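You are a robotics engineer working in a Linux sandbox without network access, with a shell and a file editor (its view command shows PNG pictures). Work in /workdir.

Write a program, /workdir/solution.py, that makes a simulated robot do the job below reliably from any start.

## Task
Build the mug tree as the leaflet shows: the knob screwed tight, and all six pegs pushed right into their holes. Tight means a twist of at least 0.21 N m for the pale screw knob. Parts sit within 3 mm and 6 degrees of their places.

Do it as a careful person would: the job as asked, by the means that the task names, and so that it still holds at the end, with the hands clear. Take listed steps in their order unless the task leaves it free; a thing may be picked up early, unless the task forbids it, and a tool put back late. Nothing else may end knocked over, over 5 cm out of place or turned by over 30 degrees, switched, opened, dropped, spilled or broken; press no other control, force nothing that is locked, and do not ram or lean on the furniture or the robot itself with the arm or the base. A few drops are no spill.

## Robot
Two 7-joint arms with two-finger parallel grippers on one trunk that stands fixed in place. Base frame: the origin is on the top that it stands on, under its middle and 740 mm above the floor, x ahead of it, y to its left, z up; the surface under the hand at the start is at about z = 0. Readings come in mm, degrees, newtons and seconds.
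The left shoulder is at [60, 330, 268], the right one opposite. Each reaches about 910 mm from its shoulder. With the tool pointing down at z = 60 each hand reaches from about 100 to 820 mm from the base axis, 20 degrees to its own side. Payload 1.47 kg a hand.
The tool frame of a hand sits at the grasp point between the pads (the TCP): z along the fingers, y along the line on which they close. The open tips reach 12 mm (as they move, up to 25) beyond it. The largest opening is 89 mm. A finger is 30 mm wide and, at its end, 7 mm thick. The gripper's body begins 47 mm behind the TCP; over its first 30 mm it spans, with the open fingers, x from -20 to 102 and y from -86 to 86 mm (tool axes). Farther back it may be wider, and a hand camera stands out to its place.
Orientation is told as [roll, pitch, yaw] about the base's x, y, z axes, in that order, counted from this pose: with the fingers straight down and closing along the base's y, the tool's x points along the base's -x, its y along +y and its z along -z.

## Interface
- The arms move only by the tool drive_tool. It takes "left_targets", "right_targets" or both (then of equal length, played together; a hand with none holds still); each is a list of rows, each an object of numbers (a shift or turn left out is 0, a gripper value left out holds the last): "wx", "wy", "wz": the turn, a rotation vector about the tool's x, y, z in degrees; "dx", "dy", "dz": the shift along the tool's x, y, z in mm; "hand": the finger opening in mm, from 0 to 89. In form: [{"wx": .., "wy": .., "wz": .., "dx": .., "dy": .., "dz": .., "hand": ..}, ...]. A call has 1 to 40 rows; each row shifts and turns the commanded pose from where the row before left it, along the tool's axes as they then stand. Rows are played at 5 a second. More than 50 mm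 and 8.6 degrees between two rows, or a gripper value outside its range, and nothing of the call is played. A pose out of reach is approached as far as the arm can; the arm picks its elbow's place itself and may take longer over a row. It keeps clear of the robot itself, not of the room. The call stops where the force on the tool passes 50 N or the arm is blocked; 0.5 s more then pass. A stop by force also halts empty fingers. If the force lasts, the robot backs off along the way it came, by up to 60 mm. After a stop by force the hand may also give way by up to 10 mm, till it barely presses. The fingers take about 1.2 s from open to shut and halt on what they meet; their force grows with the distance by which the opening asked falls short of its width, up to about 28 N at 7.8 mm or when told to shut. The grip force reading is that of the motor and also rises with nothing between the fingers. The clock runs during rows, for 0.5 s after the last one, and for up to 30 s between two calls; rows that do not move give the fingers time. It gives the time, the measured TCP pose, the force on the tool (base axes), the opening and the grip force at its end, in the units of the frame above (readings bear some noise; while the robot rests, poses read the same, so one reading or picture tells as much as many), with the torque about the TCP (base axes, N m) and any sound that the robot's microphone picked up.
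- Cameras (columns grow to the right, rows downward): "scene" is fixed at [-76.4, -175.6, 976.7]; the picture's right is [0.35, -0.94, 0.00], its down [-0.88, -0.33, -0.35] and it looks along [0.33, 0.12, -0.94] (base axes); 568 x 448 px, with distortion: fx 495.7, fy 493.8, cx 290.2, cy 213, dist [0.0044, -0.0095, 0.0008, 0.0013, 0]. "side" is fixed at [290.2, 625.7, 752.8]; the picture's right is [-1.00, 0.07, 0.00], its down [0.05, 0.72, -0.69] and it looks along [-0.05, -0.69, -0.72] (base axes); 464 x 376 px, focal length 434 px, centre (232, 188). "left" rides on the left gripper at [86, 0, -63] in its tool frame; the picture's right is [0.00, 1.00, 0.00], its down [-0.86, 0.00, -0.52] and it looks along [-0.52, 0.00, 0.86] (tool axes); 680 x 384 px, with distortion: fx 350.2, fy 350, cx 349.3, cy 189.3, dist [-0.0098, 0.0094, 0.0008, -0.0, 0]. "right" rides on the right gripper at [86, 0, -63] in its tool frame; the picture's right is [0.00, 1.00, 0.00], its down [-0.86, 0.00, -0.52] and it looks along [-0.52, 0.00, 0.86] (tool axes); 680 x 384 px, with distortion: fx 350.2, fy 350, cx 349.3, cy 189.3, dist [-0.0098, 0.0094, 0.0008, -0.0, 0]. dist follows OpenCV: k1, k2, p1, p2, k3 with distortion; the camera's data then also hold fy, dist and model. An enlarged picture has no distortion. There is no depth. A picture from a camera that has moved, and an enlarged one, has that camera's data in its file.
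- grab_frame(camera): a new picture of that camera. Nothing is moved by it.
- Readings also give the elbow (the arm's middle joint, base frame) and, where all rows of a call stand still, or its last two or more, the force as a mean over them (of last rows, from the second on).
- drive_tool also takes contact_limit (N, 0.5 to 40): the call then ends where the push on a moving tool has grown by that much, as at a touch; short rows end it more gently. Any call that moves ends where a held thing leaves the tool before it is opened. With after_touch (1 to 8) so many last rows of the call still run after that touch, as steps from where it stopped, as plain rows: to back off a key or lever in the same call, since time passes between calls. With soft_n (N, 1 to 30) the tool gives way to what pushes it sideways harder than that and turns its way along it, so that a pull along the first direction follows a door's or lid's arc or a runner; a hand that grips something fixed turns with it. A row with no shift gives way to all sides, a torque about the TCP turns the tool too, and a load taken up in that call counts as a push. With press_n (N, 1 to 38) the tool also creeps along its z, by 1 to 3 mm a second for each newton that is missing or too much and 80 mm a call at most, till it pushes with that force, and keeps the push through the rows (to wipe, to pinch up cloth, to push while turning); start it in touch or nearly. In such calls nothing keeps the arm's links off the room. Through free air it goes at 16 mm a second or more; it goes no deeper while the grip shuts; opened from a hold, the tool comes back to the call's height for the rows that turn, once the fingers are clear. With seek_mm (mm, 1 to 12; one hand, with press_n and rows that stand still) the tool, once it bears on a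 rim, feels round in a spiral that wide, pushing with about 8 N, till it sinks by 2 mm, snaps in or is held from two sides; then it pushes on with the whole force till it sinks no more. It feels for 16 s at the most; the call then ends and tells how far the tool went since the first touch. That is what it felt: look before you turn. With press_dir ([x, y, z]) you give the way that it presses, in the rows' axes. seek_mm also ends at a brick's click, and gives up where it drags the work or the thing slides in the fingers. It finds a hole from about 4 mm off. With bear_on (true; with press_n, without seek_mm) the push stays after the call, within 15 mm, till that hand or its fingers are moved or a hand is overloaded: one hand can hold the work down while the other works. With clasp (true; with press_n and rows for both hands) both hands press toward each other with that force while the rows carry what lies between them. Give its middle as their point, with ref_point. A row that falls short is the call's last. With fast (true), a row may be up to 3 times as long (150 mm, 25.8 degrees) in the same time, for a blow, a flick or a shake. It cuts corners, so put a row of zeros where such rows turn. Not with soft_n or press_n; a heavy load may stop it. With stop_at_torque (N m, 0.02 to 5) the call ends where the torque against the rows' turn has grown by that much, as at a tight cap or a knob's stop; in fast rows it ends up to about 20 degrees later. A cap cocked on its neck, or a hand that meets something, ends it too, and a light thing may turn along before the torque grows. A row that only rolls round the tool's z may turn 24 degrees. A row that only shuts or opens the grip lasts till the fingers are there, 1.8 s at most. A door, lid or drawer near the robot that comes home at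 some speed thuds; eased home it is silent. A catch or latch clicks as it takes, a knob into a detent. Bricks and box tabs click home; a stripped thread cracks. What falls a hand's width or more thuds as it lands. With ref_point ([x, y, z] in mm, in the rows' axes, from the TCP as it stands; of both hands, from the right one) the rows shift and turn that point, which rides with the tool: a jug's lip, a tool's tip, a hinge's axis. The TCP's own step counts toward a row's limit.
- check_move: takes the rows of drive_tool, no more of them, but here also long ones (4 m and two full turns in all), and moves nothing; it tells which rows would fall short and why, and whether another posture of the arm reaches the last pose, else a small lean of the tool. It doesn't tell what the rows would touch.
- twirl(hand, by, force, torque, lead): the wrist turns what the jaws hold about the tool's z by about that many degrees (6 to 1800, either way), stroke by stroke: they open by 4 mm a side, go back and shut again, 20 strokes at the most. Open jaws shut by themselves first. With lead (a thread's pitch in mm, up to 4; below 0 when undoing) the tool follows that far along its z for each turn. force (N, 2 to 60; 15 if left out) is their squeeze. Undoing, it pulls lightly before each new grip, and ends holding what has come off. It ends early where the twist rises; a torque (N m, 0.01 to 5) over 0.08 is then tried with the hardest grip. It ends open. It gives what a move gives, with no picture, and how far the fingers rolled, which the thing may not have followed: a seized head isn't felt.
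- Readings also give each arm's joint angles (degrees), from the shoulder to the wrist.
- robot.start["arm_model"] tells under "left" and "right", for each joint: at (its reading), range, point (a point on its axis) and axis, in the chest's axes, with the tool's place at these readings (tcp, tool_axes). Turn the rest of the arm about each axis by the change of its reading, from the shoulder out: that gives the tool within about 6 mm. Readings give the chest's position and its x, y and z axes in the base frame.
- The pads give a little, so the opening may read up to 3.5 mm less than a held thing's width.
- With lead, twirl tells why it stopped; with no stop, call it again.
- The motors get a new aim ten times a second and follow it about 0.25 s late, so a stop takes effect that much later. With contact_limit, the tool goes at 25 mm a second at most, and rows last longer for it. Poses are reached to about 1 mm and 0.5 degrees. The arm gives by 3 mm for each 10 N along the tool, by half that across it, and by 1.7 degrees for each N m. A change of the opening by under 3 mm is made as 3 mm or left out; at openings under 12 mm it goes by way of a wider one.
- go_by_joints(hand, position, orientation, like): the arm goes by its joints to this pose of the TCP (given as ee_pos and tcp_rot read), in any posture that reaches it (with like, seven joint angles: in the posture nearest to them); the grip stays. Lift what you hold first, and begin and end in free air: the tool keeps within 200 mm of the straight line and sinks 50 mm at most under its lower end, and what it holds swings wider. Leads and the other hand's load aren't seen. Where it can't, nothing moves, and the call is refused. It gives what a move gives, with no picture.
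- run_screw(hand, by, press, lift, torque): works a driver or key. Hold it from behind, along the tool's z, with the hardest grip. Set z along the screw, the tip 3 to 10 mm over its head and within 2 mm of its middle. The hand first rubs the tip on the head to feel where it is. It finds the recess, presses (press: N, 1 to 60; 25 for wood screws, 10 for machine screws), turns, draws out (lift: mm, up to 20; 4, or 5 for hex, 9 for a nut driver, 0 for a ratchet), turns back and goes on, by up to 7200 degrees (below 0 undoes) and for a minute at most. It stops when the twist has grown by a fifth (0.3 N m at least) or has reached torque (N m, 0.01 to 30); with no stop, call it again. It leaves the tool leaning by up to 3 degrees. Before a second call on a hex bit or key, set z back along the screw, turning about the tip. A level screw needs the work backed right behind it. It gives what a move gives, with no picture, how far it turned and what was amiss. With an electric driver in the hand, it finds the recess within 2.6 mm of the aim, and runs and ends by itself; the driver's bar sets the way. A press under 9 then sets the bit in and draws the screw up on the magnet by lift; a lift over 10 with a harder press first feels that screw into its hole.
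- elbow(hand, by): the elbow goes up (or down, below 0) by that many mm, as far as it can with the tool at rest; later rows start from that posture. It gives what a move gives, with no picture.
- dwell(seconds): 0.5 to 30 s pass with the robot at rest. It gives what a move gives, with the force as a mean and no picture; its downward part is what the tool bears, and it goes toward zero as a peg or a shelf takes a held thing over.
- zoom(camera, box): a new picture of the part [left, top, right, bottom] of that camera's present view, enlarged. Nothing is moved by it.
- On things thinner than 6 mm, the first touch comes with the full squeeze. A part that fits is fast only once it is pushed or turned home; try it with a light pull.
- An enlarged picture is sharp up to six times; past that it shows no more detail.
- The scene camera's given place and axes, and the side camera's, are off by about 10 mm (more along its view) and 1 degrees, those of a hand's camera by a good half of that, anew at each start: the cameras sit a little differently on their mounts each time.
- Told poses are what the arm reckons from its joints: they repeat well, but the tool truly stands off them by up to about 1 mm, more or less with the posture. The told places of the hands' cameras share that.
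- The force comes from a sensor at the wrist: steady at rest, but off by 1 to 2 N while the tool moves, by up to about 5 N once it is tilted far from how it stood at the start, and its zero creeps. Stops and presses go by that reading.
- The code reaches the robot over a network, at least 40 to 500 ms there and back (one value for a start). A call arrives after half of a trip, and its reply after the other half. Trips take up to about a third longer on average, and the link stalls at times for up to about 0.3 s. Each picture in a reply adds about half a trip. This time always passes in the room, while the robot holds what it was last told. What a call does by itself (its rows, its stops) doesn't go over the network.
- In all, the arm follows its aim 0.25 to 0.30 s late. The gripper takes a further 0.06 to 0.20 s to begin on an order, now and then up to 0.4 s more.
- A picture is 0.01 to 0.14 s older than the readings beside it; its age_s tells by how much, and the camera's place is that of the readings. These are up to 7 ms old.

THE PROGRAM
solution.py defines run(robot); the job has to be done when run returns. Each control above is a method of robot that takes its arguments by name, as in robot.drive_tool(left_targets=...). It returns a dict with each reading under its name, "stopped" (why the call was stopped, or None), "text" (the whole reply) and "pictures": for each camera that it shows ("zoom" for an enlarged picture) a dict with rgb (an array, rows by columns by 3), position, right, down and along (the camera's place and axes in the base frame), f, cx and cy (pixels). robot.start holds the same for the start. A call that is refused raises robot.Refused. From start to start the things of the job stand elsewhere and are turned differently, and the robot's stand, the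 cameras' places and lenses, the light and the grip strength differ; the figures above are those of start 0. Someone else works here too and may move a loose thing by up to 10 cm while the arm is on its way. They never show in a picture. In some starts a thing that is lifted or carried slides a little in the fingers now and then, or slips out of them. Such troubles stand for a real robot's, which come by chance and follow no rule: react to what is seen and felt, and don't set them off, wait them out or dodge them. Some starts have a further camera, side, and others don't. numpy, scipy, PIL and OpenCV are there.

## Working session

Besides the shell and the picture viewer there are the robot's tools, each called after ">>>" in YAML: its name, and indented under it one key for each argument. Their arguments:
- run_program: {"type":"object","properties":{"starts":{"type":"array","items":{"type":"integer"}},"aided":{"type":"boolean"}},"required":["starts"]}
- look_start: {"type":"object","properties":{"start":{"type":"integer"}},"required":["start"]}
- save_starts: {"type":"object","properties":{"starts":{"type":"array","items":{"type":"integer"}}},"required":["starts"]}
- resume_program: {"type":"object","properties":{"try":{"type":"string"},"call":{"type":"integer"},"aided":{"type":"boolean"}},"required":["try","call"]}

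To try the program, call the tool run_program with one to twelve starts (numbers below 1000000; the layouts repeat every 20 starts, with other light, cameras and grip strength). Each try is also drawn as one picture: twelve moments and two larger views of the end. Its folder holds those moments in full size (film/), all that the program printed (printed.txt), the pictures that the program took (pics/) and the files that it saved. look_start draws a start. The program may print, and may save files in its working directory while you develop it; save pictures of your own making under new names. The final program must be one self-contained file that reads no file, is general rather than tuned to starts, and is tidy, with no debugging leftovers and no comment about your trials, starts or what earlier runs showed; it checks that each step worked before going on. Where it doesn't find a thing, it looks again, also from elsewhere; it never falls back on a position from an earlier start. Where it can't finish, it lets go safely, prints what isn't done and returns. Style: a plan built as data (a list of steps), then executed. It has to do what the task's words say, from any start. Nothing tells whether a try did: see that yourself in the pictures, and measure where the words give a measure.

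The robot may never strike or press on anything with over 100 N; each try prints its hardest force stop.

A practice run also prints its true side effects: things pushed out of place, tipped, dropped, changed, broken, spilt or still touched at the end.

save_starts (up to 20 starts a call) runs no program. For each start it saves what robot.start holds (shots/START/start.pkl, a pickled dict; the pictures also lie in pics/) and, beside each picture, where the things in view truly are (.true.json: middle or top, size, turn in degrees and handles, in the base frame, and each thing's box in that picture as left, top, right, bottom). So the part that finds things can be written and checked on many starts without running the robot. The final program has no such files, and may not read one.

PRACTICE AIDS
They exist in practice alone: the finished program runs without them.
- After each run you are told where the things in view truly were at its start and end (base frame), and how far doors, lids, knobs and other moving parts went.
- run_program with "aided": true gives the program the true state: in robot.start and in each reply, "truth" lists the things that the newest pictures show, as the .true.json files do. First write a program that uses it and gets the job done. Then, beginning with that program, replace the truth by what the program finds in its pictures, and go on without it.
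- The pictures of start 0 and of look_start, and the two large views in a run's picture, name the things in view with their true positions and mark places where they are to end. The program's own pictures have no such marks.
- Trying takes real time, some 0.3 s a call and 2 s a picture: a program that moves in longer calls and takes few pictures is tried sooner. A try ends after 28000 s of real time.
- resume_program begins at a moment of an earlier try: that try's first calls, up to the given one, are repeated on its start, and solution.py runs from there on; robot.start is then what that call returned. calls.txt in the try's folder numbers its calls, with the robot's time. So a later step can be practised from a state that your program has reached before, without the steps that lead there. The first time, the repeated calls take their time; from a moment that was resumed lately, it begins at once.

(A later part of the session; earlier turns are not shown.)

```bash
cd /workdir && cat src/25_find.py src/30_room.py
```

```text
# ---------------------------------------------------------------- finding things

WORK_AREA = ((-90.0, -620.0), (720.0, 600.0))
BLOCK_TOP, SOCKET_FLOOR, SOCKET_PITCH = 28.0, 8.0, 48.0
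LEAFLET_WIDTH, LEAFLET_HEIGHT, LEAFLET_RUN, LEAFLET_DEPTH = 420.0, 265.0, 134.0, 193.0
LEAFLET_FACE = np.array([(run, side * LEAFLET_WIDTH / 2, z) for side in (-1, 1)
                         for run, z in ((0, 0), (LEAFLET_RUN, LEAFLET_HEIGHT))])


def grid(low, high, step):
    return np.array(list(itertools.product(*[np.arange(a, b + 1e-6, step) for a, b in zip(low, high)], [0.0])))


def table_tones(views):
    """The usual tones of the table in front of the robot, if these views of one camera show enough of it."""
    places = grid((120, -340), (460, 400), 10)
    tones = np.concatenate([view.sample(view.tones, view.project(places))[view.shows(places)] for view in views])
    return np.median(tones, 0) if len(tones) > 100 else None


def likeness(view, shape, R, places, floor=0.0):
    """How well a picture shows the shape, turned by R, at each place (0 to 1), and how much of it is in sight.

    What is less than `floor` up the shape's axis is taken as hidden.
    """
    profile = shape.profile[shape.profile[:, 1] >= floor]
    middle = places + R @ shape.middle
    sight = unit(middle - view.eye)
    side = unit(np.cross(sight, R[:, 2]))
    ways = heading(np.arange(0, 360, 22.5))
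    ways = ways[:, :1] * side[:, None] + ways[:, 1:2] * np.cross(sight, side)[:, None]
    local = ways @ R
    r, z = np.moveaxis(profile[np.argmax(np.stack([norm(local[..., :2]), local[..., 2]], -1) @ profile.T, -1)], -1, 0)
    rim = (r[..., None] * unit(local * [1, 1, 0]) + z[..., None] * UP) @ R.T + places[:, None]
    heights = np.tile(np.linspace(profile[0, 1], shape.height, 6)[1:-1], 2)
    flanks = side[:, None] * np.repeat([1, -1], 4)[:, None]
    spine = places[:, None] + heights[:, None] * R[:, 2]
    rim = np.concatenate([rim, spine + flanks * np.interp(heights, *profile.T[::-1])[:, None]], 1)
    core = np.concatenate([0.5 * (rim[:, :16] + middle[:, None]), spine], 1)
    step = np.concatenate([ways, flanks], 1) * max(3.0, shape.radius / 14)
    inner, outer, core = view.project(rim - step), view.project(rim + step), view.project(core)
    weight = np.ones(rim.shape[:2])
    weight[:, 16:] = np.clip(shape.height * norm(np.cross(sight, R[:, 2])) / shape.radius / 2 - 0.7, 0, 2)[:, None]
    shown = view.sample(view.clear, inner) * view.sample(view.clear, outer) * weight
    own = view.colours[shape.colour]
    score = view.sample(own, inner) * (0.4 + 0.6 * view.sample(own, core)) * (1 - view.sample(own, outer))
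    return (score * shown).sum(1) / (shown.sum(1) + 1e-6), shown.sum(1) / weight.sum(1)


def standing(shape):
    """The frame of the shape as it stands over the origin; pegs stand in the sockets of their block."""
    return pose(UP * SOCKET_FLOOR * (shape is PEG))


def lying(shape, yaw):
    """The frame of the shape as it lies with its middle over the origin."""
    return pose_with(shape.middle, UP * min(shape.radius, 7.8 if shape is PEG else 99), swing(UP, heading(yaw)))


def evidence(views, shape, frame, places):
    """How well all the pictures agree that the shape rests like this at each place."""
    floor = BLOCK_TOP - SOCKET_FLOOR if shape is PEG and frame[2, 2] > 0.9 else 0.0
    scores, shown = np.array([likeness(view, shape, frame[:3, :3], places + frame[:3, 3], floor)
                              for view in views]).transpose(1, 0, 2)
    weights = np.clip(2 * shown - 0.6, 0, 1)
    return (scores * weights).sum(0) / (weights.sum(0) + 0.12), weights.sum(0)


def presence(view, thing):
    """How much of the thing's own colour a view shows on its axis."""
    spine = apply(thing.frame, UP * np.linspace(0.3, 0.9, 7)[:, None] * thing.shape.height)
    spine = spine[view.shows(spine)]
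    return view.sample(view.colours[thing.shape.colour], view.project(spine)).mean() if len(spine) else 0.0


def candidates(views, shape, frames, places, most):
    """The places and ways of resting at which the shape shows best, as pairs of score and thing."""
    middles = places + apply(frames[0], shape.middle)
    hits = sum(view.sample(view.colours[shape.colour] * view.clear, view.project(middles)) for view in views)
    places = places[hits > 0.4 * np.maximum(sum(view.shows(middles) for view in views), 1)]
    if not len(places):
        return []
    scores = np.array([evidence(views, shape, frame, places)[0] for frame in frames])
    best, found = scores.max(0), []
    while len(found) < most and best.max() > 0.2:
        k = np.argmax(best)
        found.append((best[k], Thing(shape, shifted(frames[np.argmax(scores[:, k])], places[k]))))
        best[norm(places - places[k]) < max(1.5 * shape.radius, 22)] = 0
    return found


def settle(views, thing, reach=4.0, hiding=()):
    """The thing where its edges show it to rest, and how well they agree."""
    spread = (reach, reach, 0, 0, 0, 0) if thing.upright else (reach, reach, 0, 0, 0, 8)
    found = fit(views, [thing], spread, hiding=[*hiding, *socket(thing)], reach=reach, holes=False)
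    return thing.moved(found.motion), found.agreement


def socket(thing):
    """The wood that hides the lower end of a peg that stands in its block."""
    stands = thing.shape is PEG and thing.upright
    return [Thing(Turned("block", "pale", [(12, 0), (12, BLOCK_TOP - SOCKET_FLOOR)]), thing.frame)] if stands else []


def find_parts(views, wanted, places, may_lie):
    """As many of each shape as are wanted and can be seen, each blot of colour taken for one thing only."""
    rated = []
    for shape, count in wanted.items():
        ways = [[standing(shape)]]
        if shape in may_lie:
            ways.append([lying(shape, yaw) for yaw in range(0, 360, 10 if shape is PEG else 20)])
        for frames in ways:
            for score, thing in candidates(views, shape, frames, places, count + 2):
                thing, agreement = settle(views, thing)
                rated.append((0.6 * score + 0.4 * agreement, thing))
    in_block = [thing for _, thing in rated if socket(thing)]
    for k, (score, thing) in enumerate(rated):
        if thing in in_block:
            neighbours = sum(abs(norm(thing.place - other.place) - SOCKET_PITCH) < 4 for other in in_block)
            rated[k] = score + 0.1 * min(neighbours, 2), thing
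    found = []
    for score, thing in sorted(rated, key=lambda pair: -pair[0]):
        alone = all(norm((thing.middle - other.middle)[:2]) > thing.shape.radius + other.shape.radius for other in found)
        if score > 0.42 and alone and sum(other.shape is thing.shape for other in found) < wanted[thing.shape]:
            found.append(thing)
    return found


def find_foot(views):
    rated = []
    for score, disc in candidates(views, DISC, [np.eye(4)], grid(*WORK_AREA, 7), 3):
        foot, agreement = settle(views, Thing(FOOT, disc.frame), 7.0)
        rated.append((score + agreement, foot))
    score, foot = max(rated, key=lambda pair: pair[0], default=(0, None))
    return foot if score > 0.7 else None


def find_mallet(views, places):
    rated = candidates(views, MALLET_HEAD, [np.eye(4)], places, 1)
    return [Thing(MALLET, head.frame) for score, head in rated if score > 0.35]


def find_leaflet(views):
    """The frame of the leaflet's stand: at the middle of its front edge, x pointing away from the reader."""
    slope = unit([LEAFLET_RUN, 0, LEAFLET_HEIGHT])
    half = np.array([LEAFLET_WIDTH, np.hypot(LEAFLET_RUN, LEAFLET_HEIGHT)]) / 2
    border = np.array([point for s in np.linspace(-0.85, 0.85, 5) for end in (-1, 1) for point in ((s, end), (end, s))])
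    papers = [cv2.morphologyEx(view.colours["paper"], cv2.MORPH_CLOSE, np.ones((9, 9))) for view in views]
    trials = [(yaw, grid((300, -200), (850, 750), 25)) for yaw in range(-75, 76, 7)]
    for margin in (25.0, 9.0):
        rated = []
        for yaw, places in trials:
            flat = [border * half + np.where(np.abs(border) == 1, border, 0) * way * margin for way in (-1, 1)]
            inner, outer = ((points[:, :1] * [0, 1, 0] + (points[:, 1:] + half[1]) * slope) @ rotation(UP * yaw).T
                            + places[:, None] for points in flat)
            votes = 0
            for view, paper in zip(views, papers):
                a, b = view.project(inner), view.project(outer)
                votes += (view.sample(view.clear, a) * view.sample(view.clear, b)
                          * (view.sample(paper, a) * (1 - view.sample(paper, b)) - 0.3)).sum(1)
            rated.append((votes.max(), yaw, places[np.argmax(votes)]))
        votes, yaw, place = max(rated, key=lambda item: item[0])
        trials = [(yaw + turn, grid(place[:2] - 35, place[:2] + 35, 5)) for turn in range(-10, 11, 2)]
    return pose(place, rotation(UP * yaw)) if votes > 4 else None


def find_wall(views):
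    """The brick wall behind the table, as the level unit vector toward it and its distance; or None."""
    points, votes = [], []
    for view in views:
        pixels = grid((4, 4), view.size - 5, 5)[:, :2]
        floor = view.on_plane(pixels)
        vote = np.minimum(view.sample(cv2.blur(view.colours["red"], (17, 17)), pixels), 0.7) - 0.35
        points.append(floor)
        votes.append(vote * view.sample(view.clear, pixels) * (norm(floor - view.eye) < 3000))
    points, votes = np.concatenate(points), np.concatenate(votes)
    rated = []
    for way in heading(np.arange(-90, 91, 2.0)):
        beyond = np.cumsum(np.histogram(np.minimum(points @ way, 1499), 240, (300, 1500), weights=votes)[0][::-1])[::-1]
        rated.append((beyond.max(), way, 300 + 5.0 * np.argmax(beyond)))
    votes, way, distance = max(rated, key=lambda item: item[0])
    return (way, distance) if votes > 12 else None


def hole_yaw(views, hub, doubt=60.0):
    """The hub turned so that its holes lie on the dark spots that the pictures show, and how dark those are."""
    turns = np.arange(-60, 60, 1.5)
    angles = (turns[:, None] + HOLE_BEARINGS).ravel()
    around = heading(np.arange(0, 360, 45.0))
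    inner, outer = (apply(hub.frame, [hole_rim(angle, around * scale) for angle in angles]) for scale in (0.5, 1.6))
    votes = 0
    for view in views:
        bright = np.ascontiguousarray(view.tones[..., 2])
        a, b = view.project(inner), view.project(outer)
        facing = np.sum(unit(view.eye - inner.mean(1)) * (heading(angles) @ hub.frame[:3, :3].T), 1)
        darker = np.clip(view.sample(bright, b) - view.sample(bright, a), -0.5, 0.7) * view.sample(view.clear, b)
        votes += ((np.median(darker, 1) + darker.mean(1)) / 2 * np.clip(5 * facing - 0.5, 0, 1)).reshape(-1, 3).sum(1)
    smooth = sum(np.roll(votes, k) for k in range(-3, 4))
    best = np.argmax(np.where(np.abs(turns) <= doubt, smooth, -np.inf))
    return Thing(HUB, hub.frame @ upright(0, turns[best])), votes[best]


def measure_holes(view, hub, doubt=60.0, hiding=()):
    """The hub, whose place is known, turned exactly as the rims of its holes show; None if no hole shows."""
    hub, darkness = hole_yaw([view], hub, doubt)
    if darkness < 0.18:
        return None
    trials = [Thing(HUB, hub.frame @ upright(0, turn)) for turn in (-4, 0, 4)]
    fits = [(fit([view], [trial], (0.5, 0.5, 0.5, 0, 0, 2), trial.frame, hiding, 1.5), trial) for trial in trials]
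    found, trial = max(fits, key=lambda pair: pair[0].agreement)
    return trial.moved(found.motion)


# ---------------------------------------------------------------- routes

TRUNK = [(0, 0, 54, 0, 115), (45, 0, 42, 70, 115), (-75, 0, 45, 70, 115), (-25, 0, 40, 100, 250),
         (-65, 0, 42, 250, 400), (-110, 0, 45, 400, 560), (-150, 0, 45, 560, 720)]
CRUISE_HEIGHTS = (0.0, 210.0, 330.0, 410.0)
NEEDED_GAP, AMPLE_GAP = 4.0, 28.0


@dataclass
class Obstacles:
    """Upright cylinders (x, y, radius, bottom, top), balls, the leaflet's frame and the wall."""
    cylinders: list = field(default_factory=list)
    balls: list = field(default_factory=list)
    leaflet: np.ndarray = None
    wall: tuple = None

    def gap(self, balls):
        """How far each of these balls is from the nearest obstacle."""
        x, y, z, radius = np.moveaxis(balls.astype(np.float32), -1, 0)
        gap = z + np.float32(NEEDED_GAP - 1)
        gap = np.where(gap - radius > NEEDED_GAP + 6, 3 * gap - 2 * (radius + NEEDED_GAP + 6), gap)
        for cx, cy, r, bottom, top in np.float32(self.cylinders):
            out, over = np.hypot(x - cx, y - cy) - r, np.maximum(z - top, bottom - z)
            gap = np.minimum(gap, np.hypot(np.maximum(out, 0), np.maximum(over, 0))
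                             + np.minimum(np.maximum(out, over), 0))
        for cx, cy, cz, r in np.float32(self.balls):
            gap = np.minimum(gap, np.sqrt((x - cx) ** 2 + (y - cy) ** 2 + (z - cz) ** 2) - r)
        if self.leaflet is not None:
            depth, side, _ = np.moveaxis(apply(inverse(self.leaflet), balls[..., :3]), -1, 0)
            face = unit([-LEAFLET_HEIGHT, LEAFLET_RUN]) @ [depth.ravel(), z.ravel()]
            stand = np.max([face.reshape(z.shape), z - LEAFLET_HEIGHT, np.abs(side) - LEAFLET_WIDTH / 2], 0)
            gap = np.minimum(gap, stand - 4)
            if self.wall is None:  # then the wall may be right behind the leaflet
                gap = np.minimum(gap, LEAFLET_DEPTH + 10 - depth)
        if self.wall is not None:
            gap = np.minimum(gap, self.wall[1] - 15 - balls[..., :3] @ self.wall[0])
        return gap - radius


def arc(start, goal, centre, long_way, count):
    """Poses that swing about the shoulder from start to goal, the tool turning one way round or the other."""
    s = np.arange(1, count + 1) / count
    a, b = start[:3, 3] - centre, goal[:3, 3] - centre
    radius = norm(a[:2]) + s * (norm(b[:2]) - norm(a[:2]))
    path = np.tile(np.eye(4), (count, 1, 1))
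    path[:, :3, 3] = centre + radius[:, None] * heading(bearing(a) + s * wrap(bearing(b) - bearing(a)))
    path[:, 2, 3] = start[2, 3] + s * (goal[2, 3] - start[2, 3])
    quaternion = Rotation.from_matrix(goal[:3, :3] @ start[:3, :3].T).as_quat()
    twist = wrap(2 * np.degrees(np.arctan2(quaternion[2], quaternion[3])))
    rest = rotation_vector(rotation(-UP * twist) @ goal[:3, :3] @ start[:3, :3].T)
    twist -= 360 * np.sign(twist) * long_way
    path[:, :3, :3] = rotation(s[:, None] * UP * twist) @ rotation(s[:, None] * rest) @ start[:3, :3]
    return path


@dataclass
class Choices:
    """Manoeuvres (poses joined by straight moves) of which any one will do, and the things they may come close to."""
    manoeuvres: list
    close_to: list = ()
    costs: list = None


@dataclass
class Route:
    """A way to the first pose of a manoeuvre, the room along it, and the posture in which the manoeuvre ends."""
    choice: int
    path: np.ndarray
    gaps: np.ndarray
    work: np.ndarray
    joints: np.ndarray
    cost: float


class Planner:
    """Tries manoeuvres in thought, for reach and for room."""

    def __init__(self, arm, bench, opening=None, load=None, start=None):
        self.arm, self.linkage, self.bench = arm, arm.linkage, bench
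        self.start, self.joints = start or (arm.aim, arm.joints)
        self.bare = hand_balls(arm.opening if opening is None else opening)
        self.loaded = np.r_[self.bare, load.balls()] if load else self.bare

    def gaps(self, balls, paths, postures, obstacles):
        """The room that is left to the arm and to these balls of its hand, at each pose of each path."""
        hand = np.einsum("nkij,sj->nksi", paths[..., :3, :3], balls[:, :3]) + paths[..., None, :3, 3]
        hand = np.concatenate([hand, np.broadcast_to(balls[:, 3:], hand.shape[:-1] + (1,))], -1)
        links = self.linkage.balls(postures.reshape(-1, 7)).reshape(paths.shape[:2] + (9, 4))
        gap = obstacles.gap(np.concatenate([hand, links[:, :, :6]], 2)).min(-1)
        base = Obstacles([(*self.linkage.shoulder[:2], 58.0, 0.0, 200.0)]).gap(hand).min(-1)
        apart = norm(hand[:, :, :6, None, :3] - links[:, :, None, 6:, :3])
        own = (apart - hand[:, :, :6, None, 3] - links[:, :, None, 6:, 3]).min((-1, -2))
        return np.minimum(np.minimum(gap, base), own + 8)

    def slack(self, postures):
        return np.minimum(postures - self.linkage.low, self.linkage.high - postures).min(-1)

    def routes(self, choices, away=()):
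        """Routes that work, the best first; if need be, as if some things were `away`."""
        obstacles, near = (self.bench.obstacles(self.arm, [*away, *more]) for more in ((), choices.close_to))
        ways, works, picks = [], [], []
        for choice, poses in enumerate(choices.manoeuvres):
            work = np.concatenate([poses[0][None]] + [line(a, b, 6) for a, b in zip(poses, poses[1:])])
            floor = -1.0
            for height in CRUISE_HEIGHTS:
                over = [shifted(T, UP * max(0.0, height - T[2, 3])) for T in (self.start, poses[0])]
                if over[0][2, 3] + over[1][2, 3] < floor + 30:
                    continue
                floor = over[0][2, 3] + over[1][2, 3]
                for long_way in (False, True):
                    swing_round = arc(over[0], over[1], self.linkage.shoulder, long_way, 22)
                    if lengths(over[0], swing_round)[1].sum() < 325:
                        ways.append(np.concatenate([line(self.start, over[0], 6), swing_round,
                                                    line(over[1], poses[0], 7)]))
                        works.append(work)
                        picks.append(choice)
        if not ways:
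            return []
        ways, works = np.array(ways), np.array(works)
        count = ways.shape[1]
        postures, short = self.linkage.follow(self.joints, np.concatenate([ways, works], 1))
        slack = self.slack(postures)
        jerk = np.abs(np.diff(postures, axis=1)).max((1, 2))
        least_slack = min(2.0, self.slack(self.joints) - 0.5)
        good = np.flatnonzero((short.max(1) < 2.5) & (slack[:, :count].min(1) > least_slack)
                              & (slack[:, count:].min(1) > 4) & (jerk < 32))
        if not len(good):
            return []
        on_way = self.gaps(self.loaded, ways[good], postures[good, :count], obstacles)
        at_work = self.gaps(self.bare, works[good], postures[good, count:], near).min(1)
        here = self.gaps(self.loaded, self.start[None, None], self.joints[None, None], obstacles)[0, 0]
        found = []
        for k, gaps, work_gap in zip(good, on_way, at_work):
            shifts, turns = lengths(self.start, ways[k])
            run = np.cumsum(shifts + 2 * turns)
            wanted = np.minimum(min(here - 2, NEEDED_GAP) + run / 8, NEEDED_GAP + (run[-1] - run) / 8).clip(None, 20)
            if work_gap < NEEDED_GAP or (gaps < np.minimum(wanted, (wanted + NEEDED_GAP) / 2)).any():
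                continue
            cost = np.maximum(shifts / ROW_SHIFT, turns / ROW_TURN).sum() / 5
            cost += 0.4 * max(0, AMPLE_GAP - work_gap) + 2 * max(0, (wanted - gaps).max())
            cost += 0.15 * max(0, 30 - slack[k, count:].min()) + 0.1 * max(0, jerk[k] - 15)
            cost += 0.05 * max(0, 35 - postures[k, count:, 3].min()) + 0.03 * max(0, abs(postures[k, -1, 2]) - 45)
            cost += 0.3 * max(0, 40 - np.hypot(postures[k, 6:, 1], np.abs(postures[k, 6:, 2]) - 90).min())  # shoulder lock
            cost += 0 if choices.costs is None else choices.costs[picks[k]]
            found.append(Route(picks[k], ways[k], gaps, works[k], postures[k, -1], float(cost)))
        return sorted(found, key=lambda route: route.cost)
```

```bash
cd /workdir && cat src/40_bench.py src/50_hands.py
```

```text
# ---------------------------------------------------------------- what stands where

KIT = {HUB: 2, SPACER: 1, COLLAR: 1, KNOB: 1, PEG: 6}
UNSEEN_TABLE = (280.0, 0.0, 520.0, 0.0, 285.0)
SWEEP = [(112, 345, 408), (72, 310, 450)]  # the room that a hand needs to turn the knob: radius, bottom, top


class Camera:
    """A hand's camera, with its true place on the hand and the tones in which it shows the table."""

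    def __init__(self, arm):
        self.arm, self.rig = arm, arm.rig
        self.mount, self.table = pose(CAMERA_PLACE, CAMERA_AXES), None

    def look(self, point=None, size=None):
        """A new view; with a point, an enlarged one that shows `size` mm round it from top to bottom."""
        arm = self.arm
        frame, in_way = arm.pose @ self.mount, self.rig.other(arm).balls()
        if point is None:
            picture = self.rig.call("grab_frame", camera=arm.side)["pictures"][arm.side]
        else:
            lens = self.rig.robot.start["pictures"][arm.side]
            whole, local = np.array(lens["rgb"].shape[1::-1]), apply(inverse(frame), point)
            half = whole / 2 * np.clip(size * lens["f"] / local[2] / whole[1], 1 / 6, 0.99)
            middle = np.clip(local[:2] / local[2] * lens["f"] + [lens["cx"], lens["cy"]], half, whole - half)
            box = np.r_[middle - half, middle + half].round().astype(int).tolist()
            picture = self.rig.call("zoom", camera=arm.side, box=box)["pictures"]["zoom"]
            in_way = in_way[norm(in_way[:, :3] - frame[:3, 3]) < norm(local)]
        return View(picture, frame, self.table, arm.pose, arm.opening, in_way)

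    def calibrate(self, views):
        """Works out the camera's place and the table's tones from its first views, and puts those views right."""
        mount, agreement = camera_mount(views)
        if agreement < 0.4:
            raise Trouble(f"the {self.arm.side} camera does not show its fingers clearly")
        self.mount = mount
        for view in views:
            view.frame = view.tool @ mount
        self.table = table_tones(views)
        for view in views:
            view.table = self.table


class Bench:
    """What is known about the things on the table."""

    def __init__(self, rig):
        self.rig = rig
        self.leaflet = self.wall = self.foot = self.rod = None
        self.stack, self.pegs, self.loose, self.bystanders = [], [], [], []
        self.sockets, self.misses = [], []
        self.overviews = self.start_views()
        self.place_scenery(self.overviews)

    @property
    def tree(self):
        return [self.foot, self.rod, *self.stack, *self.pegs] if self.foot else []

    @property
    def hubs(self):
        return [part for part in self.stack if part.shape is HUB]

    def move_tree(self, motion):
        for part in self.tree:
            part.frame = motion @ part.frame

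    def obstacles(self, arm=None, without=()):
        """All that is in the way of this arm; without an arm, the robot's arms are left out."""
        found = Obstacles(TRUNK + [(x, y, 35, 0, BLOCK_TOP) for x, y, _ in self.sockets], [], self.leaflet, self.wall)
        if self.foot is None:
            found.cylinders.append(UNSEEN_TABLE)
        for thing in [*self.tree, *self.loose, *self.bystanders]:
            if thing not in without:
                found.cylinders += thing.cylinders() if thing.upright else []
                found.balls += [] if thing.upright else list(thing.balls())
        if arm:
            other = self.rig.other(arm)
            found.balls += [*other.balls(), (*other.linkage.shoulder, 120)]
            if other.duty == "screwing":
                found.cylinders += [(*self.foot.place[:2], *tier) for tier in SWEEP]
        return found

    def start_views(self):
        """The pictures of the start that show enough of the table to tell its tones."""
        views = []
        for name, picture in self.rig.robot.start["pictures"].items():
            own = [(arm.pose, arm.opening) for arm in self.rig.arms if arm.side == name] or [(None, None)]
            arms = np.concatenate([arm.balls() for arm in self.rig.arms if arm.side != name])
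            view = View(picture, told_frame(picture), None, *own[0], arms)
            view.table = table_tones([view])
            if view.table is not None:
                views.append(view)
        return views

    def place_scenery(self, views):
        """Finds the leaflet and the wall, and leaves the leaflet's pictures of the parts out of these views."""
        leaflet = find_leaflet(views)
        self.leaflet = self.leaflet if leaflet is None else leaflet
        for view in views if self.leaflet is not None else ():
            view.paint(view.clear, apply(self.leaflet, LEAFLET_FACE), 0.0)
        self.wall = find_wall(views) or self.wall

    def wanted(self):
        """How many of each shape should be loose on the table."""
        used = [*self.stack, *self.pegs, *[arm.load for arm in self.rig.arms if arm.load]]
        return {shape: count - sum(part.shape is shape for part in used) for shape, count in KIT.items()}

    def missing(self):
        return [shape for shape, count in self.wanted().items() if sum(t.shape is shape for t in self.loose) < count]

    def places(self, step):
        """Where a loose thing might rest: not in anything solid, nor where two close looks have shown nothing."""
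        places = grid(*WORK_AREA, step)
        solid = Obstacles(TRUNK + [(*arm.linkage.shoulder[:2], 55, 0, 99) for arm in self.rig.arms], wall=self.wall)
        solid.cylinders += [(*a[:2], 12, 0, 99) for a, b in itertools.combinations(self.misses, 2) if norm(a - b) < 12]
        solid.cylinders += [tier for thing in [self.foot, *self.bystanders] for tier in thing.cylinders()]
        return places[solid.gap(np.c_[places + UP * 10, np.zeros(len(places))]) > 4]

    def take_stock(self, views, may_lie):
        """Finds everything anew in views from above. What none of them shows is taken to be where it was."""
        self.place_scenery(self.overviews + views)
        self.overviews = []
        self.place_foot(views)
        self.bystanders = find_mallet(views, self.places(8)) or self.bystanders
        for view, part in itertools.product(views, self.stack + self.pegs):
            view.paint(view.clear, apply(part.frame, part.shape.rings().reshape(-1, 3)), 0.0)
        unseen = [thing for thing in self.loose if not any(view.shows(thing.middle) for view in views)]
        wanted = {shape: count - sum(t.shape is shape for t in unseen) for shape, count in self.wanted().items()}
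        self.loose = unseen + find_parts(views, {s: n for s, n in wanted.items() if n > 0}, self.places(4), may_lie)
        for thing in self.loose:
            if thing.shape is HUB and thing.upright:
                thing.frame = hole_yaw(views, thing)[0].frame
        standing_pegs = [thing.place for thing in self.loose if socket(thing)]
        self.sockets = standing_pegs + [old for old in self.sockets if all(norm(old - new) > 8 for new in standing_pegs)]

    def place_foot(self, views):
        foot = find_foot(views)
        if foot and self.foot:
            self.move_tree(pose(foot.place - self.foot.place))
        elif foot:
            self.foot, self.rod = foot, Thing(ROD, foot.frame)
        elif self.foot is None:
            raise Lost("the foot is not to be seen")

    def confirm(self, view, thing, reach):
        """Measures a loose thing in a close view. Returns the motion from where it was thought to be."""
        others = [other for other in [*self.loose, *self.tree] if other is not thing]
        found, agreement = settle([view], thing, reach, others)
        if agreement < 0.4 or presence(view, found) < 0.25:
            self.misses.append(thing.middle)
            raise Lost(f"the {thing.shape.name} is not where it was")
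        motion, thing.frame = found.frame @ inverse(thing.frame), found.frame
        return motion

    def inspect(self, view, thing):
        """As confirm, for the first close view, which also tells which way the thing lies or where its holes are."""
        if not thing.upright:
            end_for_end = thing.moved(turned(rotation(UP * 180), thing.middle))
            if settle([view], end_for_end, 9)[1] > max(settle([view], thing, 9)[1] + 0.08, 0.5):
                thing.frame = end_for_end.frame
                raise Misjudged(f"the {thing.shape.name} lies the other way round")
        motion = self.confirm(view, thing, 9)
        if thing.shape is HUB and thing.upright:
            seen, darkness = hole_yaw([view], thing)
            if darkness > 0.3:
                error, thing.frame = wrap(seen.yaw - thing.yaw, 120), seen.frame
                if abs(error) > 12 and self.hubs:
                    raise Misjudged("the hub's holes lie otherwise than it seemed")
        return motion

    def measure_tree(self, views, parts, reach, hiding=()):
        """Moves the tree to where these views show these parts of it."""
        others = [part for part in self.tree if part not in parts]
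        found = fit(views, parts, (reach, reach, 1, 0, 0, 0), None, [*others, *hiding], reach, holes=False)
        if found.agreement < 0.4 or found.count < 20:
            raise Lost("the tree is not where it was")
        self.move_tree(pose(found.motion[:3, 3] * [1, 1, 0]))

    def measure_hub(self, view, hub, shift, turn, hiding=()):
        """A hub on the rod as a view from its side shows it; it may be off by about this shift and this turn.

        Returns None if none of its holes shows.
        """
        others = [*[part for part in self.tree if part not in (hub, self.rod)], *hiding]
        found = fit([view], [hub], (shift, shift, 2, 0, 0, 0), None, others, shift, holes=False)
        if found.agreement < 0.4:
            raise Lost("a hub is not where it should be")
        return measure_holes(view, hub.moved(found.motion), turn, others)

    def measure_seated_peg(self, view, peg):
        """How far a peg stands out of the place that it should have in its hole; None if it is not there."""
        found = fit([view], [peg], (1, 1, 5, 2, 2, 0), peg.frame, self.tree, 9, holes=False)
        seen = peg.moved(found.motion)
        return (seen.place - peg.place) @ peg.axis if found.agreement + presence(view, seen) > 0.7 else None

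    def free_spots(self, near, count=5):
        """Places of bare table in both arms' reach that have room round them, the nearest first."""
        places = grid((170, -220), (470, 260), 20)
        room = self.obstacles().gap(np.c_[places + UP * 30, np.zeros(len(places))])
        costs = norm(places - near) / 3 + np.abs(places[:, 1]) / 3 + 3 * np.maximum(110 - room, 0)
        spots = []
        for k in np.argsort(costs):
            if room[k] > 48 and len(spots) < count and all(norm(places[k] - spot) > 70 for spot in spots):
                spots.append(places[k])
        return spots


# ---------------------------------------------------------------- going, looking, taking

HOVER, USUAL_COST = 95.0, 7.0
RAISING_LEANS = [25, 15, -60, -70]  # at which a thing that lies can be taken so as to stand it up
STATIONS = [(400, 230, 165, 20.0), (310, 130, 90, 55.0), (310, 350, 90, WIDE_OPEN)]  # x, y, yaw, opening; left arm
STATION_HEIGHT = 410.0
PARKING_PLACES = [(x, y, STATION_HEIGHT) for x, y in ((320, 430), (300, 360), (220, 520), (140, 570))]


@dataclass
class Grip:
    """How a part is taken: where on its axis, how far the fingertips go past that point, and at what lean."""
    height: float
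    depth: float
    width: float
    opening: float
    lean: float

    def at(self, thing, yaw, lean=None):
        """The tool's pose. Close to the table, it grips nearer to the fingers' low corner and less deep."""
        lean = self.lean if lean is None else lean
        point = apply(thing.frame, UP * self.height)
        room = (point[2] if thing.upright else thing.shape.radius) - 2.5
        sin, cos = abs(np.sin(np.radians(lean))), np.cos(np.radians(lean))
        aside = np.clip(15 - (room - 6 * cos) / (sin + 1e-6), 0, 11) if lean else 0.0
        depth = min(self.depth, (room - (15 - aside) * sin) / cos)
        return pose_with([aside * np.sign(lean), 0, fingertip_reach(self.width) - depth], point, attitude(yaw, lean))

    def poses(self, thing, leans):
        yaws = np.arange(0, 360, 15) if thing.upright else bearing(thing.axis) + np.array([0, 180])
        return [self.at(thing, yaw, lean) for lean in leans for yaw in yaws]


GRIPS = {HUB: Grip(28, 11, 57.6, 82, 35), SPACER: Grip(28, 11, 35.5, 60, 35), COLLAR: Grip(10, 7, 35.6, 60, 0),
         KNOB: Grip(25, 13, 30.8, 55, 0), PEG: Grip(49, 7, 14.0, 30, 0)}


def picking(grasp):
    return [backed(grasp, HOVER), grasp, shifted(grasp, UP * 90)]


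def withdrawn(T):
    """Where a hand goes once it has let go: straight up if it points down, else mostly outward."""
    outward = -T[:3, 2] * [1, 1, 0]
    return shifted(T, UP * 90 if norm(outward) < 0.3 else unit(outward) * 105 + UP * 25)


class Hands:
    """What the two arms can do with loose things."""

    def __init__(self, robot):
        self.rig = Rig(robot)
        self.bench = Bench(self.rig)
        self.cameras = {arm: Camera(arm) for arm in self.rig.arms}

    @property
    def free_arms(self):
        return [arm for arm in self.rig.arms if arm.duty in (None, "parked") and not arm.load]

    def carrier(self, shape):
        return next((arm for arm in self.rig.arms if arm.load and arm.load.shape is shape), None)

    def travel(self, arm, choices, opening=None):
        """Takes the arm to the first pose of the best manoeuvre. Returns that one's index, or None if none works."""
        for route in Planner(arm, self.bench, opening, arm.load).routes(choices)[:8]:
            if arm.can_follow(np.concatenate([route.path, route.work])):
                arm.duty = None
                steps = np.clip(np.minimum(route.gaps, np.roll(route.gaps, -1)), 20, ROW_SHIFT)
                stopped = arm.follow(resample(arm.aim, route.path, steps), opening)
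                if stopped:
                    raise Lost(f"the {arm.side} arm was stopped on its way")
                if not arm.is_at(route.path[-1], 8):
                    raise Trouble(f"the {arm.side} arm fell short")
                return route.choice
        return None

    def go(self, arm, choices, opening=None):
        """As travel, but with the other arm out of the way, and by way of its own parking place if need be."""
        self.park(self.rig.other(arm))
        choice = self.travel(arm, choices, opening)
        if choice is None and arm.duty is None:
            self.park(arm)
            choice = self.travel(arm, choices, opening)
        if choice is None:
            raise NoWay(f"the {arm.side} arm finds no way")
        return choice

    def park(self, arm):
        """Takes an arm that has no duty up and out to its own side, well away from the tree."""
        if arm.duty is None:
            side = np.sign(arm.linkage.shoulder[1])
            places = np.repeat(PARKING_PLACES, 5, 0) * [1, side, 1]
            poses = [[pose(place, attitude(side * (45 * (k % 5) - 270)))] * 2 for k, place in enumerate(places)]
            tree = self.bench.foot.place if self.bench.foot else np.zeros(3)
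            costs = np.repeat([0, 3, 3, 4], 5) + np.maximum(300 - norm((places - tree)[:, :2]), 0) / 15
            if self.travel(arm, Choices(poses, costs=costs)) is not None:
                arm.duty = "parked"
                arm.straighten()

    def views_from_above(self, arm, shift):
        """Views of the arm's half of the table, each at another opening of the fingers."""
        side, views = np.sign(arm.linkage.shoulder[1]), []
        changes = np.array(list(itertools.product((0, -50), (0, 50), (0, -20, 20))))
        for x, y, yaw, opening in STATIONS:
            poses = [[pose([x + dx + shift[0], side * (y + dy + shift[1]), STATION_HEIGHT],
                           attitude(side * (yaw + turn + shift[2]), -15))] * 2 for dx, dy, turn in changes]
            self.park(self.rig.other(arm))
            if self.travel(arm, Choices(poses, costs=np.abs(changes) @ [0.1, 0.1, 0.2]), opening) is not None:
                views.append(self.cameras[arm].look())
        if self.cameras[arm].table is None:
            self.cameras[arm].calibrate(views)
        return views

    def survey(self, may_lie=tuple(KIT)):
        """Looks the table over with each free hand, from further places for as long as a part is missing."""
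        views = []
        for shift in ((0, 0, 0), (70, 60, -40), (-70, -20, 40)):
            for arm in self.free_arms:
                views += self.views_from_above(arm, shift)
            if views:
                self.bench.take_stock(views, may_lie)
            if not self.bench.missing():
                return
            may_lie = tuple(KIT)

    def grasp_options(self, things, arms, leans, onward):
        """Yields arm, thing and grasp wherever one of the choices `onward(arm, load)` can follow, the best first."""
        for arm in arms:
            self.park(self.rig.other(arm))
        queue = []
        for thing, arm in itertools.product(things, arms):
            grasps = GRIPS[thing.shape].poses(thing, leans)
            choices = Choices([picking(grasp) for grasp in grasps], [thing])
            routes = Planner(arm, self.bench, GRIPS[thing.shape].opening).routes(choices)
            queue += [(route.cost + USUAL_COST, arm, thing, grasps[choice], route)
                      for choice, route in {route.choice: route for route in routes[::-1]}.items()]
        while queue:
            queue.sort(key=lambda option: -option[0])
            _, arm, thing, grasp, route = queue.pop()
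            if route is None:
                yield arm, thing, grasp
                continue
            load = thing.moved(inverse(grasp))
            planner = Planner(arm, self.bench, GRIPS[thing.shape].width, load, (route.work[-1], route.joints))
            for best in planner.routes(onward(arm, load), [thing])[:1]:
                queue.append((route.cost + best.cost, arm, thing, grasp, None))

    def take_any(self, *what):
        """Takes a thing by the first of the grasp options that the robot can do. Returns the arm, or None."""
        for arm, thing, grasp in itertools.islice(self.grasp_options(*what), 12):
            with contextlib.suppress(NoWay):
                self.take(arm, thing, grasp)
                return arm
        return None

    def take(self, arm, thing, grasp):
        """Looks at the thing from near, takes it and lifts it."""
        grip, camera = GRIPS[thing.shape], self.cameras[arm]
        self.go(arm, Choices([picking(grasp)], [thing]), grip.opening)
        grasp = self.bench.inspect(camera.look(), thing) @ grasp
        arm.steer(backed(grasp, 62))
        blocked = arm.steer(backed(grasp, 10), contact_limit=5) or arm.steer(grasp, 5, contact_limit=5)
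        try:
            if blocked and not arm.is_at(grasp):
                raise Lost(f"something is in the way to the {thing.shape.name}")
            self.bench.confirm(camera.look(), thing, 4)
            if abs(arm.set_fingers(0) - grip.width) > 4:
                raise Lost(f"the fingers did not close on the {thing.shape.name}")
        except Lost:
            arm.release(grip.opening)
            arm.move(backed(arm.aim, HOVER))
            raise
        load = thing.moved(inverse(arm.pose))
        arm.load = load.moved(pose([0, -load.middle[1], 0]))
        self.bench.loose.remove(thing)
        arm.move(shifted(arm.aim, UP * 30), 10)
        arm.move(shifted(arm.aim, UP * 60))

    def fetch(self, shape, arms, onward):
        """Returns the arm that holds a part of this shape, ready for the choices `onward(arm, load)`."""
        for _ in range(4):
            if self.carrier(shape):
                return self.carrier(shape)
            things = sorted((thing for thing in self.bench.loose if thing.shape is shape),
                            key=lambda thing: norm(thing.place - self.bench.foot.place))
            if not things:
                raise Lost(f"no {shape.name} is to be seen")
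            standing_up = [thing for thing in things if thing.upright]
            if (self.take_any(standing_up, arms, [GRIPS[shape].lean], onward)
                    or shape is PEG and self.take_any(things, arms, [0, 20, 38, -12, -42, -55], onward)):
                return self.carrier(shape)
            self.bring_within_reach(things[0])
        raise Trouble(f"the {shape.name} cannot be taken as it must be")

    def bring_within_reach(self, thing):
        """Stands a thing on a free spot in front of the robot; if it lies too awkwardly for that, lays it better."""
        leans = [0, 25, -25, -50] if thing.upright else RAISING_LEANS
        if not self.relocate(thing, leans, self.stands(thing)):
            if thing.upright or not self.relocate(thing, [0, 20, -20], self.beds(thing)):
                raise NoWay(f"the {thing.shape.name} is out of reach")

    def stands(self, thing):
        """Frames, each with its cost, in which a thing could stand near where it is."""
        return [(upright(spot, yaw), 0.7 * rank) for rank, spot in enumerate(self.bench.free_spots(thing.middle))
                for yaw in range(0, 360, 30)]

    def beds(self, thing):
        """Frames, each with its cost, in which a thing that lies could be taken so as to stand it up."""
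        beds = [thing.moved(upright(spot, turn) @ pose(thing.middle * [-1, -1, 0]))
                for spot in self.bench.free_spots(thing.middle) for turn in range(0, 360, 30)]
        grip, costs = GRIPS[thing.shape], {}
        pickings = [picking(grip.at(bed, bearing(bed.axis) + 180 * (lean > 0), lean)) for lean in RAISING_LEANS for bed in beds]
        routes = [route for arm in self.free_arms
                  for route in Planner(arm, self.bench, grip.opening).routes(Choices(pickings), [thing])]
        for route in routes:
            bed = beds[route.choice % len(beds)]
            costs[bed] = min(route.cost, costs.get(bed, np.inf))
        return [(bed.frame, cost) for bed, cost in costs.items()]

    @staticmethod
    def settings(load, rests):
        """Ways to set a load down in any of these frames."""
        ends = [frame @ inverse(load.frame) for frame, _ in rests]
        return Choices([[shifted(end, UP * 50), end, backed(end, 70)] for end in ends], costs=[cost for _, cost in rests])

    def relocate(self, thing, leans, rests):
        """Takes a thing at one of these leans and sets it down in one of these frames. Returns whether it could."""
        arm = self.take_any([thing], self.free_arms, leans, lambda _, load: self.settings(load, rests))
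        if arm:
            self.set_down(arm, rests)
        return arm is not None

    def set_down(self, arm, rests):
        rest = Thing(arm.load.shape, rests[self.go(arm, self.settings(arm.load, rests))][0])
        self.measure_load(arm, [self.cameras[arm].look()])
        end = rest.frame @ inverse(arm.load.frame)
        arm.steer(shifted(end, UP * 15))
        arm.steer(shifted(end, -UP * 4), 4, contact_limit=3)
        self.bench.loose.append(rest.moved(pose((arm.carried.middle - rest.middle) * [1, 1, 0])))
        arm.release(GRIPS[rest.shape].opening)
        arm.move(backed(arm.aim, 70))

    def measure_load(self, arm, views):
        """Sees how the load sits in the fingers, since it may have slid."""
        views = [view.in_tool_frame() for view in views]
        pivot = pose(apply(arm.load.frame, UP * GRIPS[arm.load.shape].height))
        shifted_a_bit = fit(views, [arm.load], (1.5, 0.3, 1.5, 0.2, 0.2, 0.2), pivot, reach=3, holes=False)
        slid = fit(views, [arm.load], (5, 0.3, 5, 0.4, 6, 0.4), pivot, reach=12, holes=False)
        arm.load = arm.load.moved((slid if slid.agreement > shifted_a_bit.agreement + 0.06 else shifted_a_bit).motion)
```

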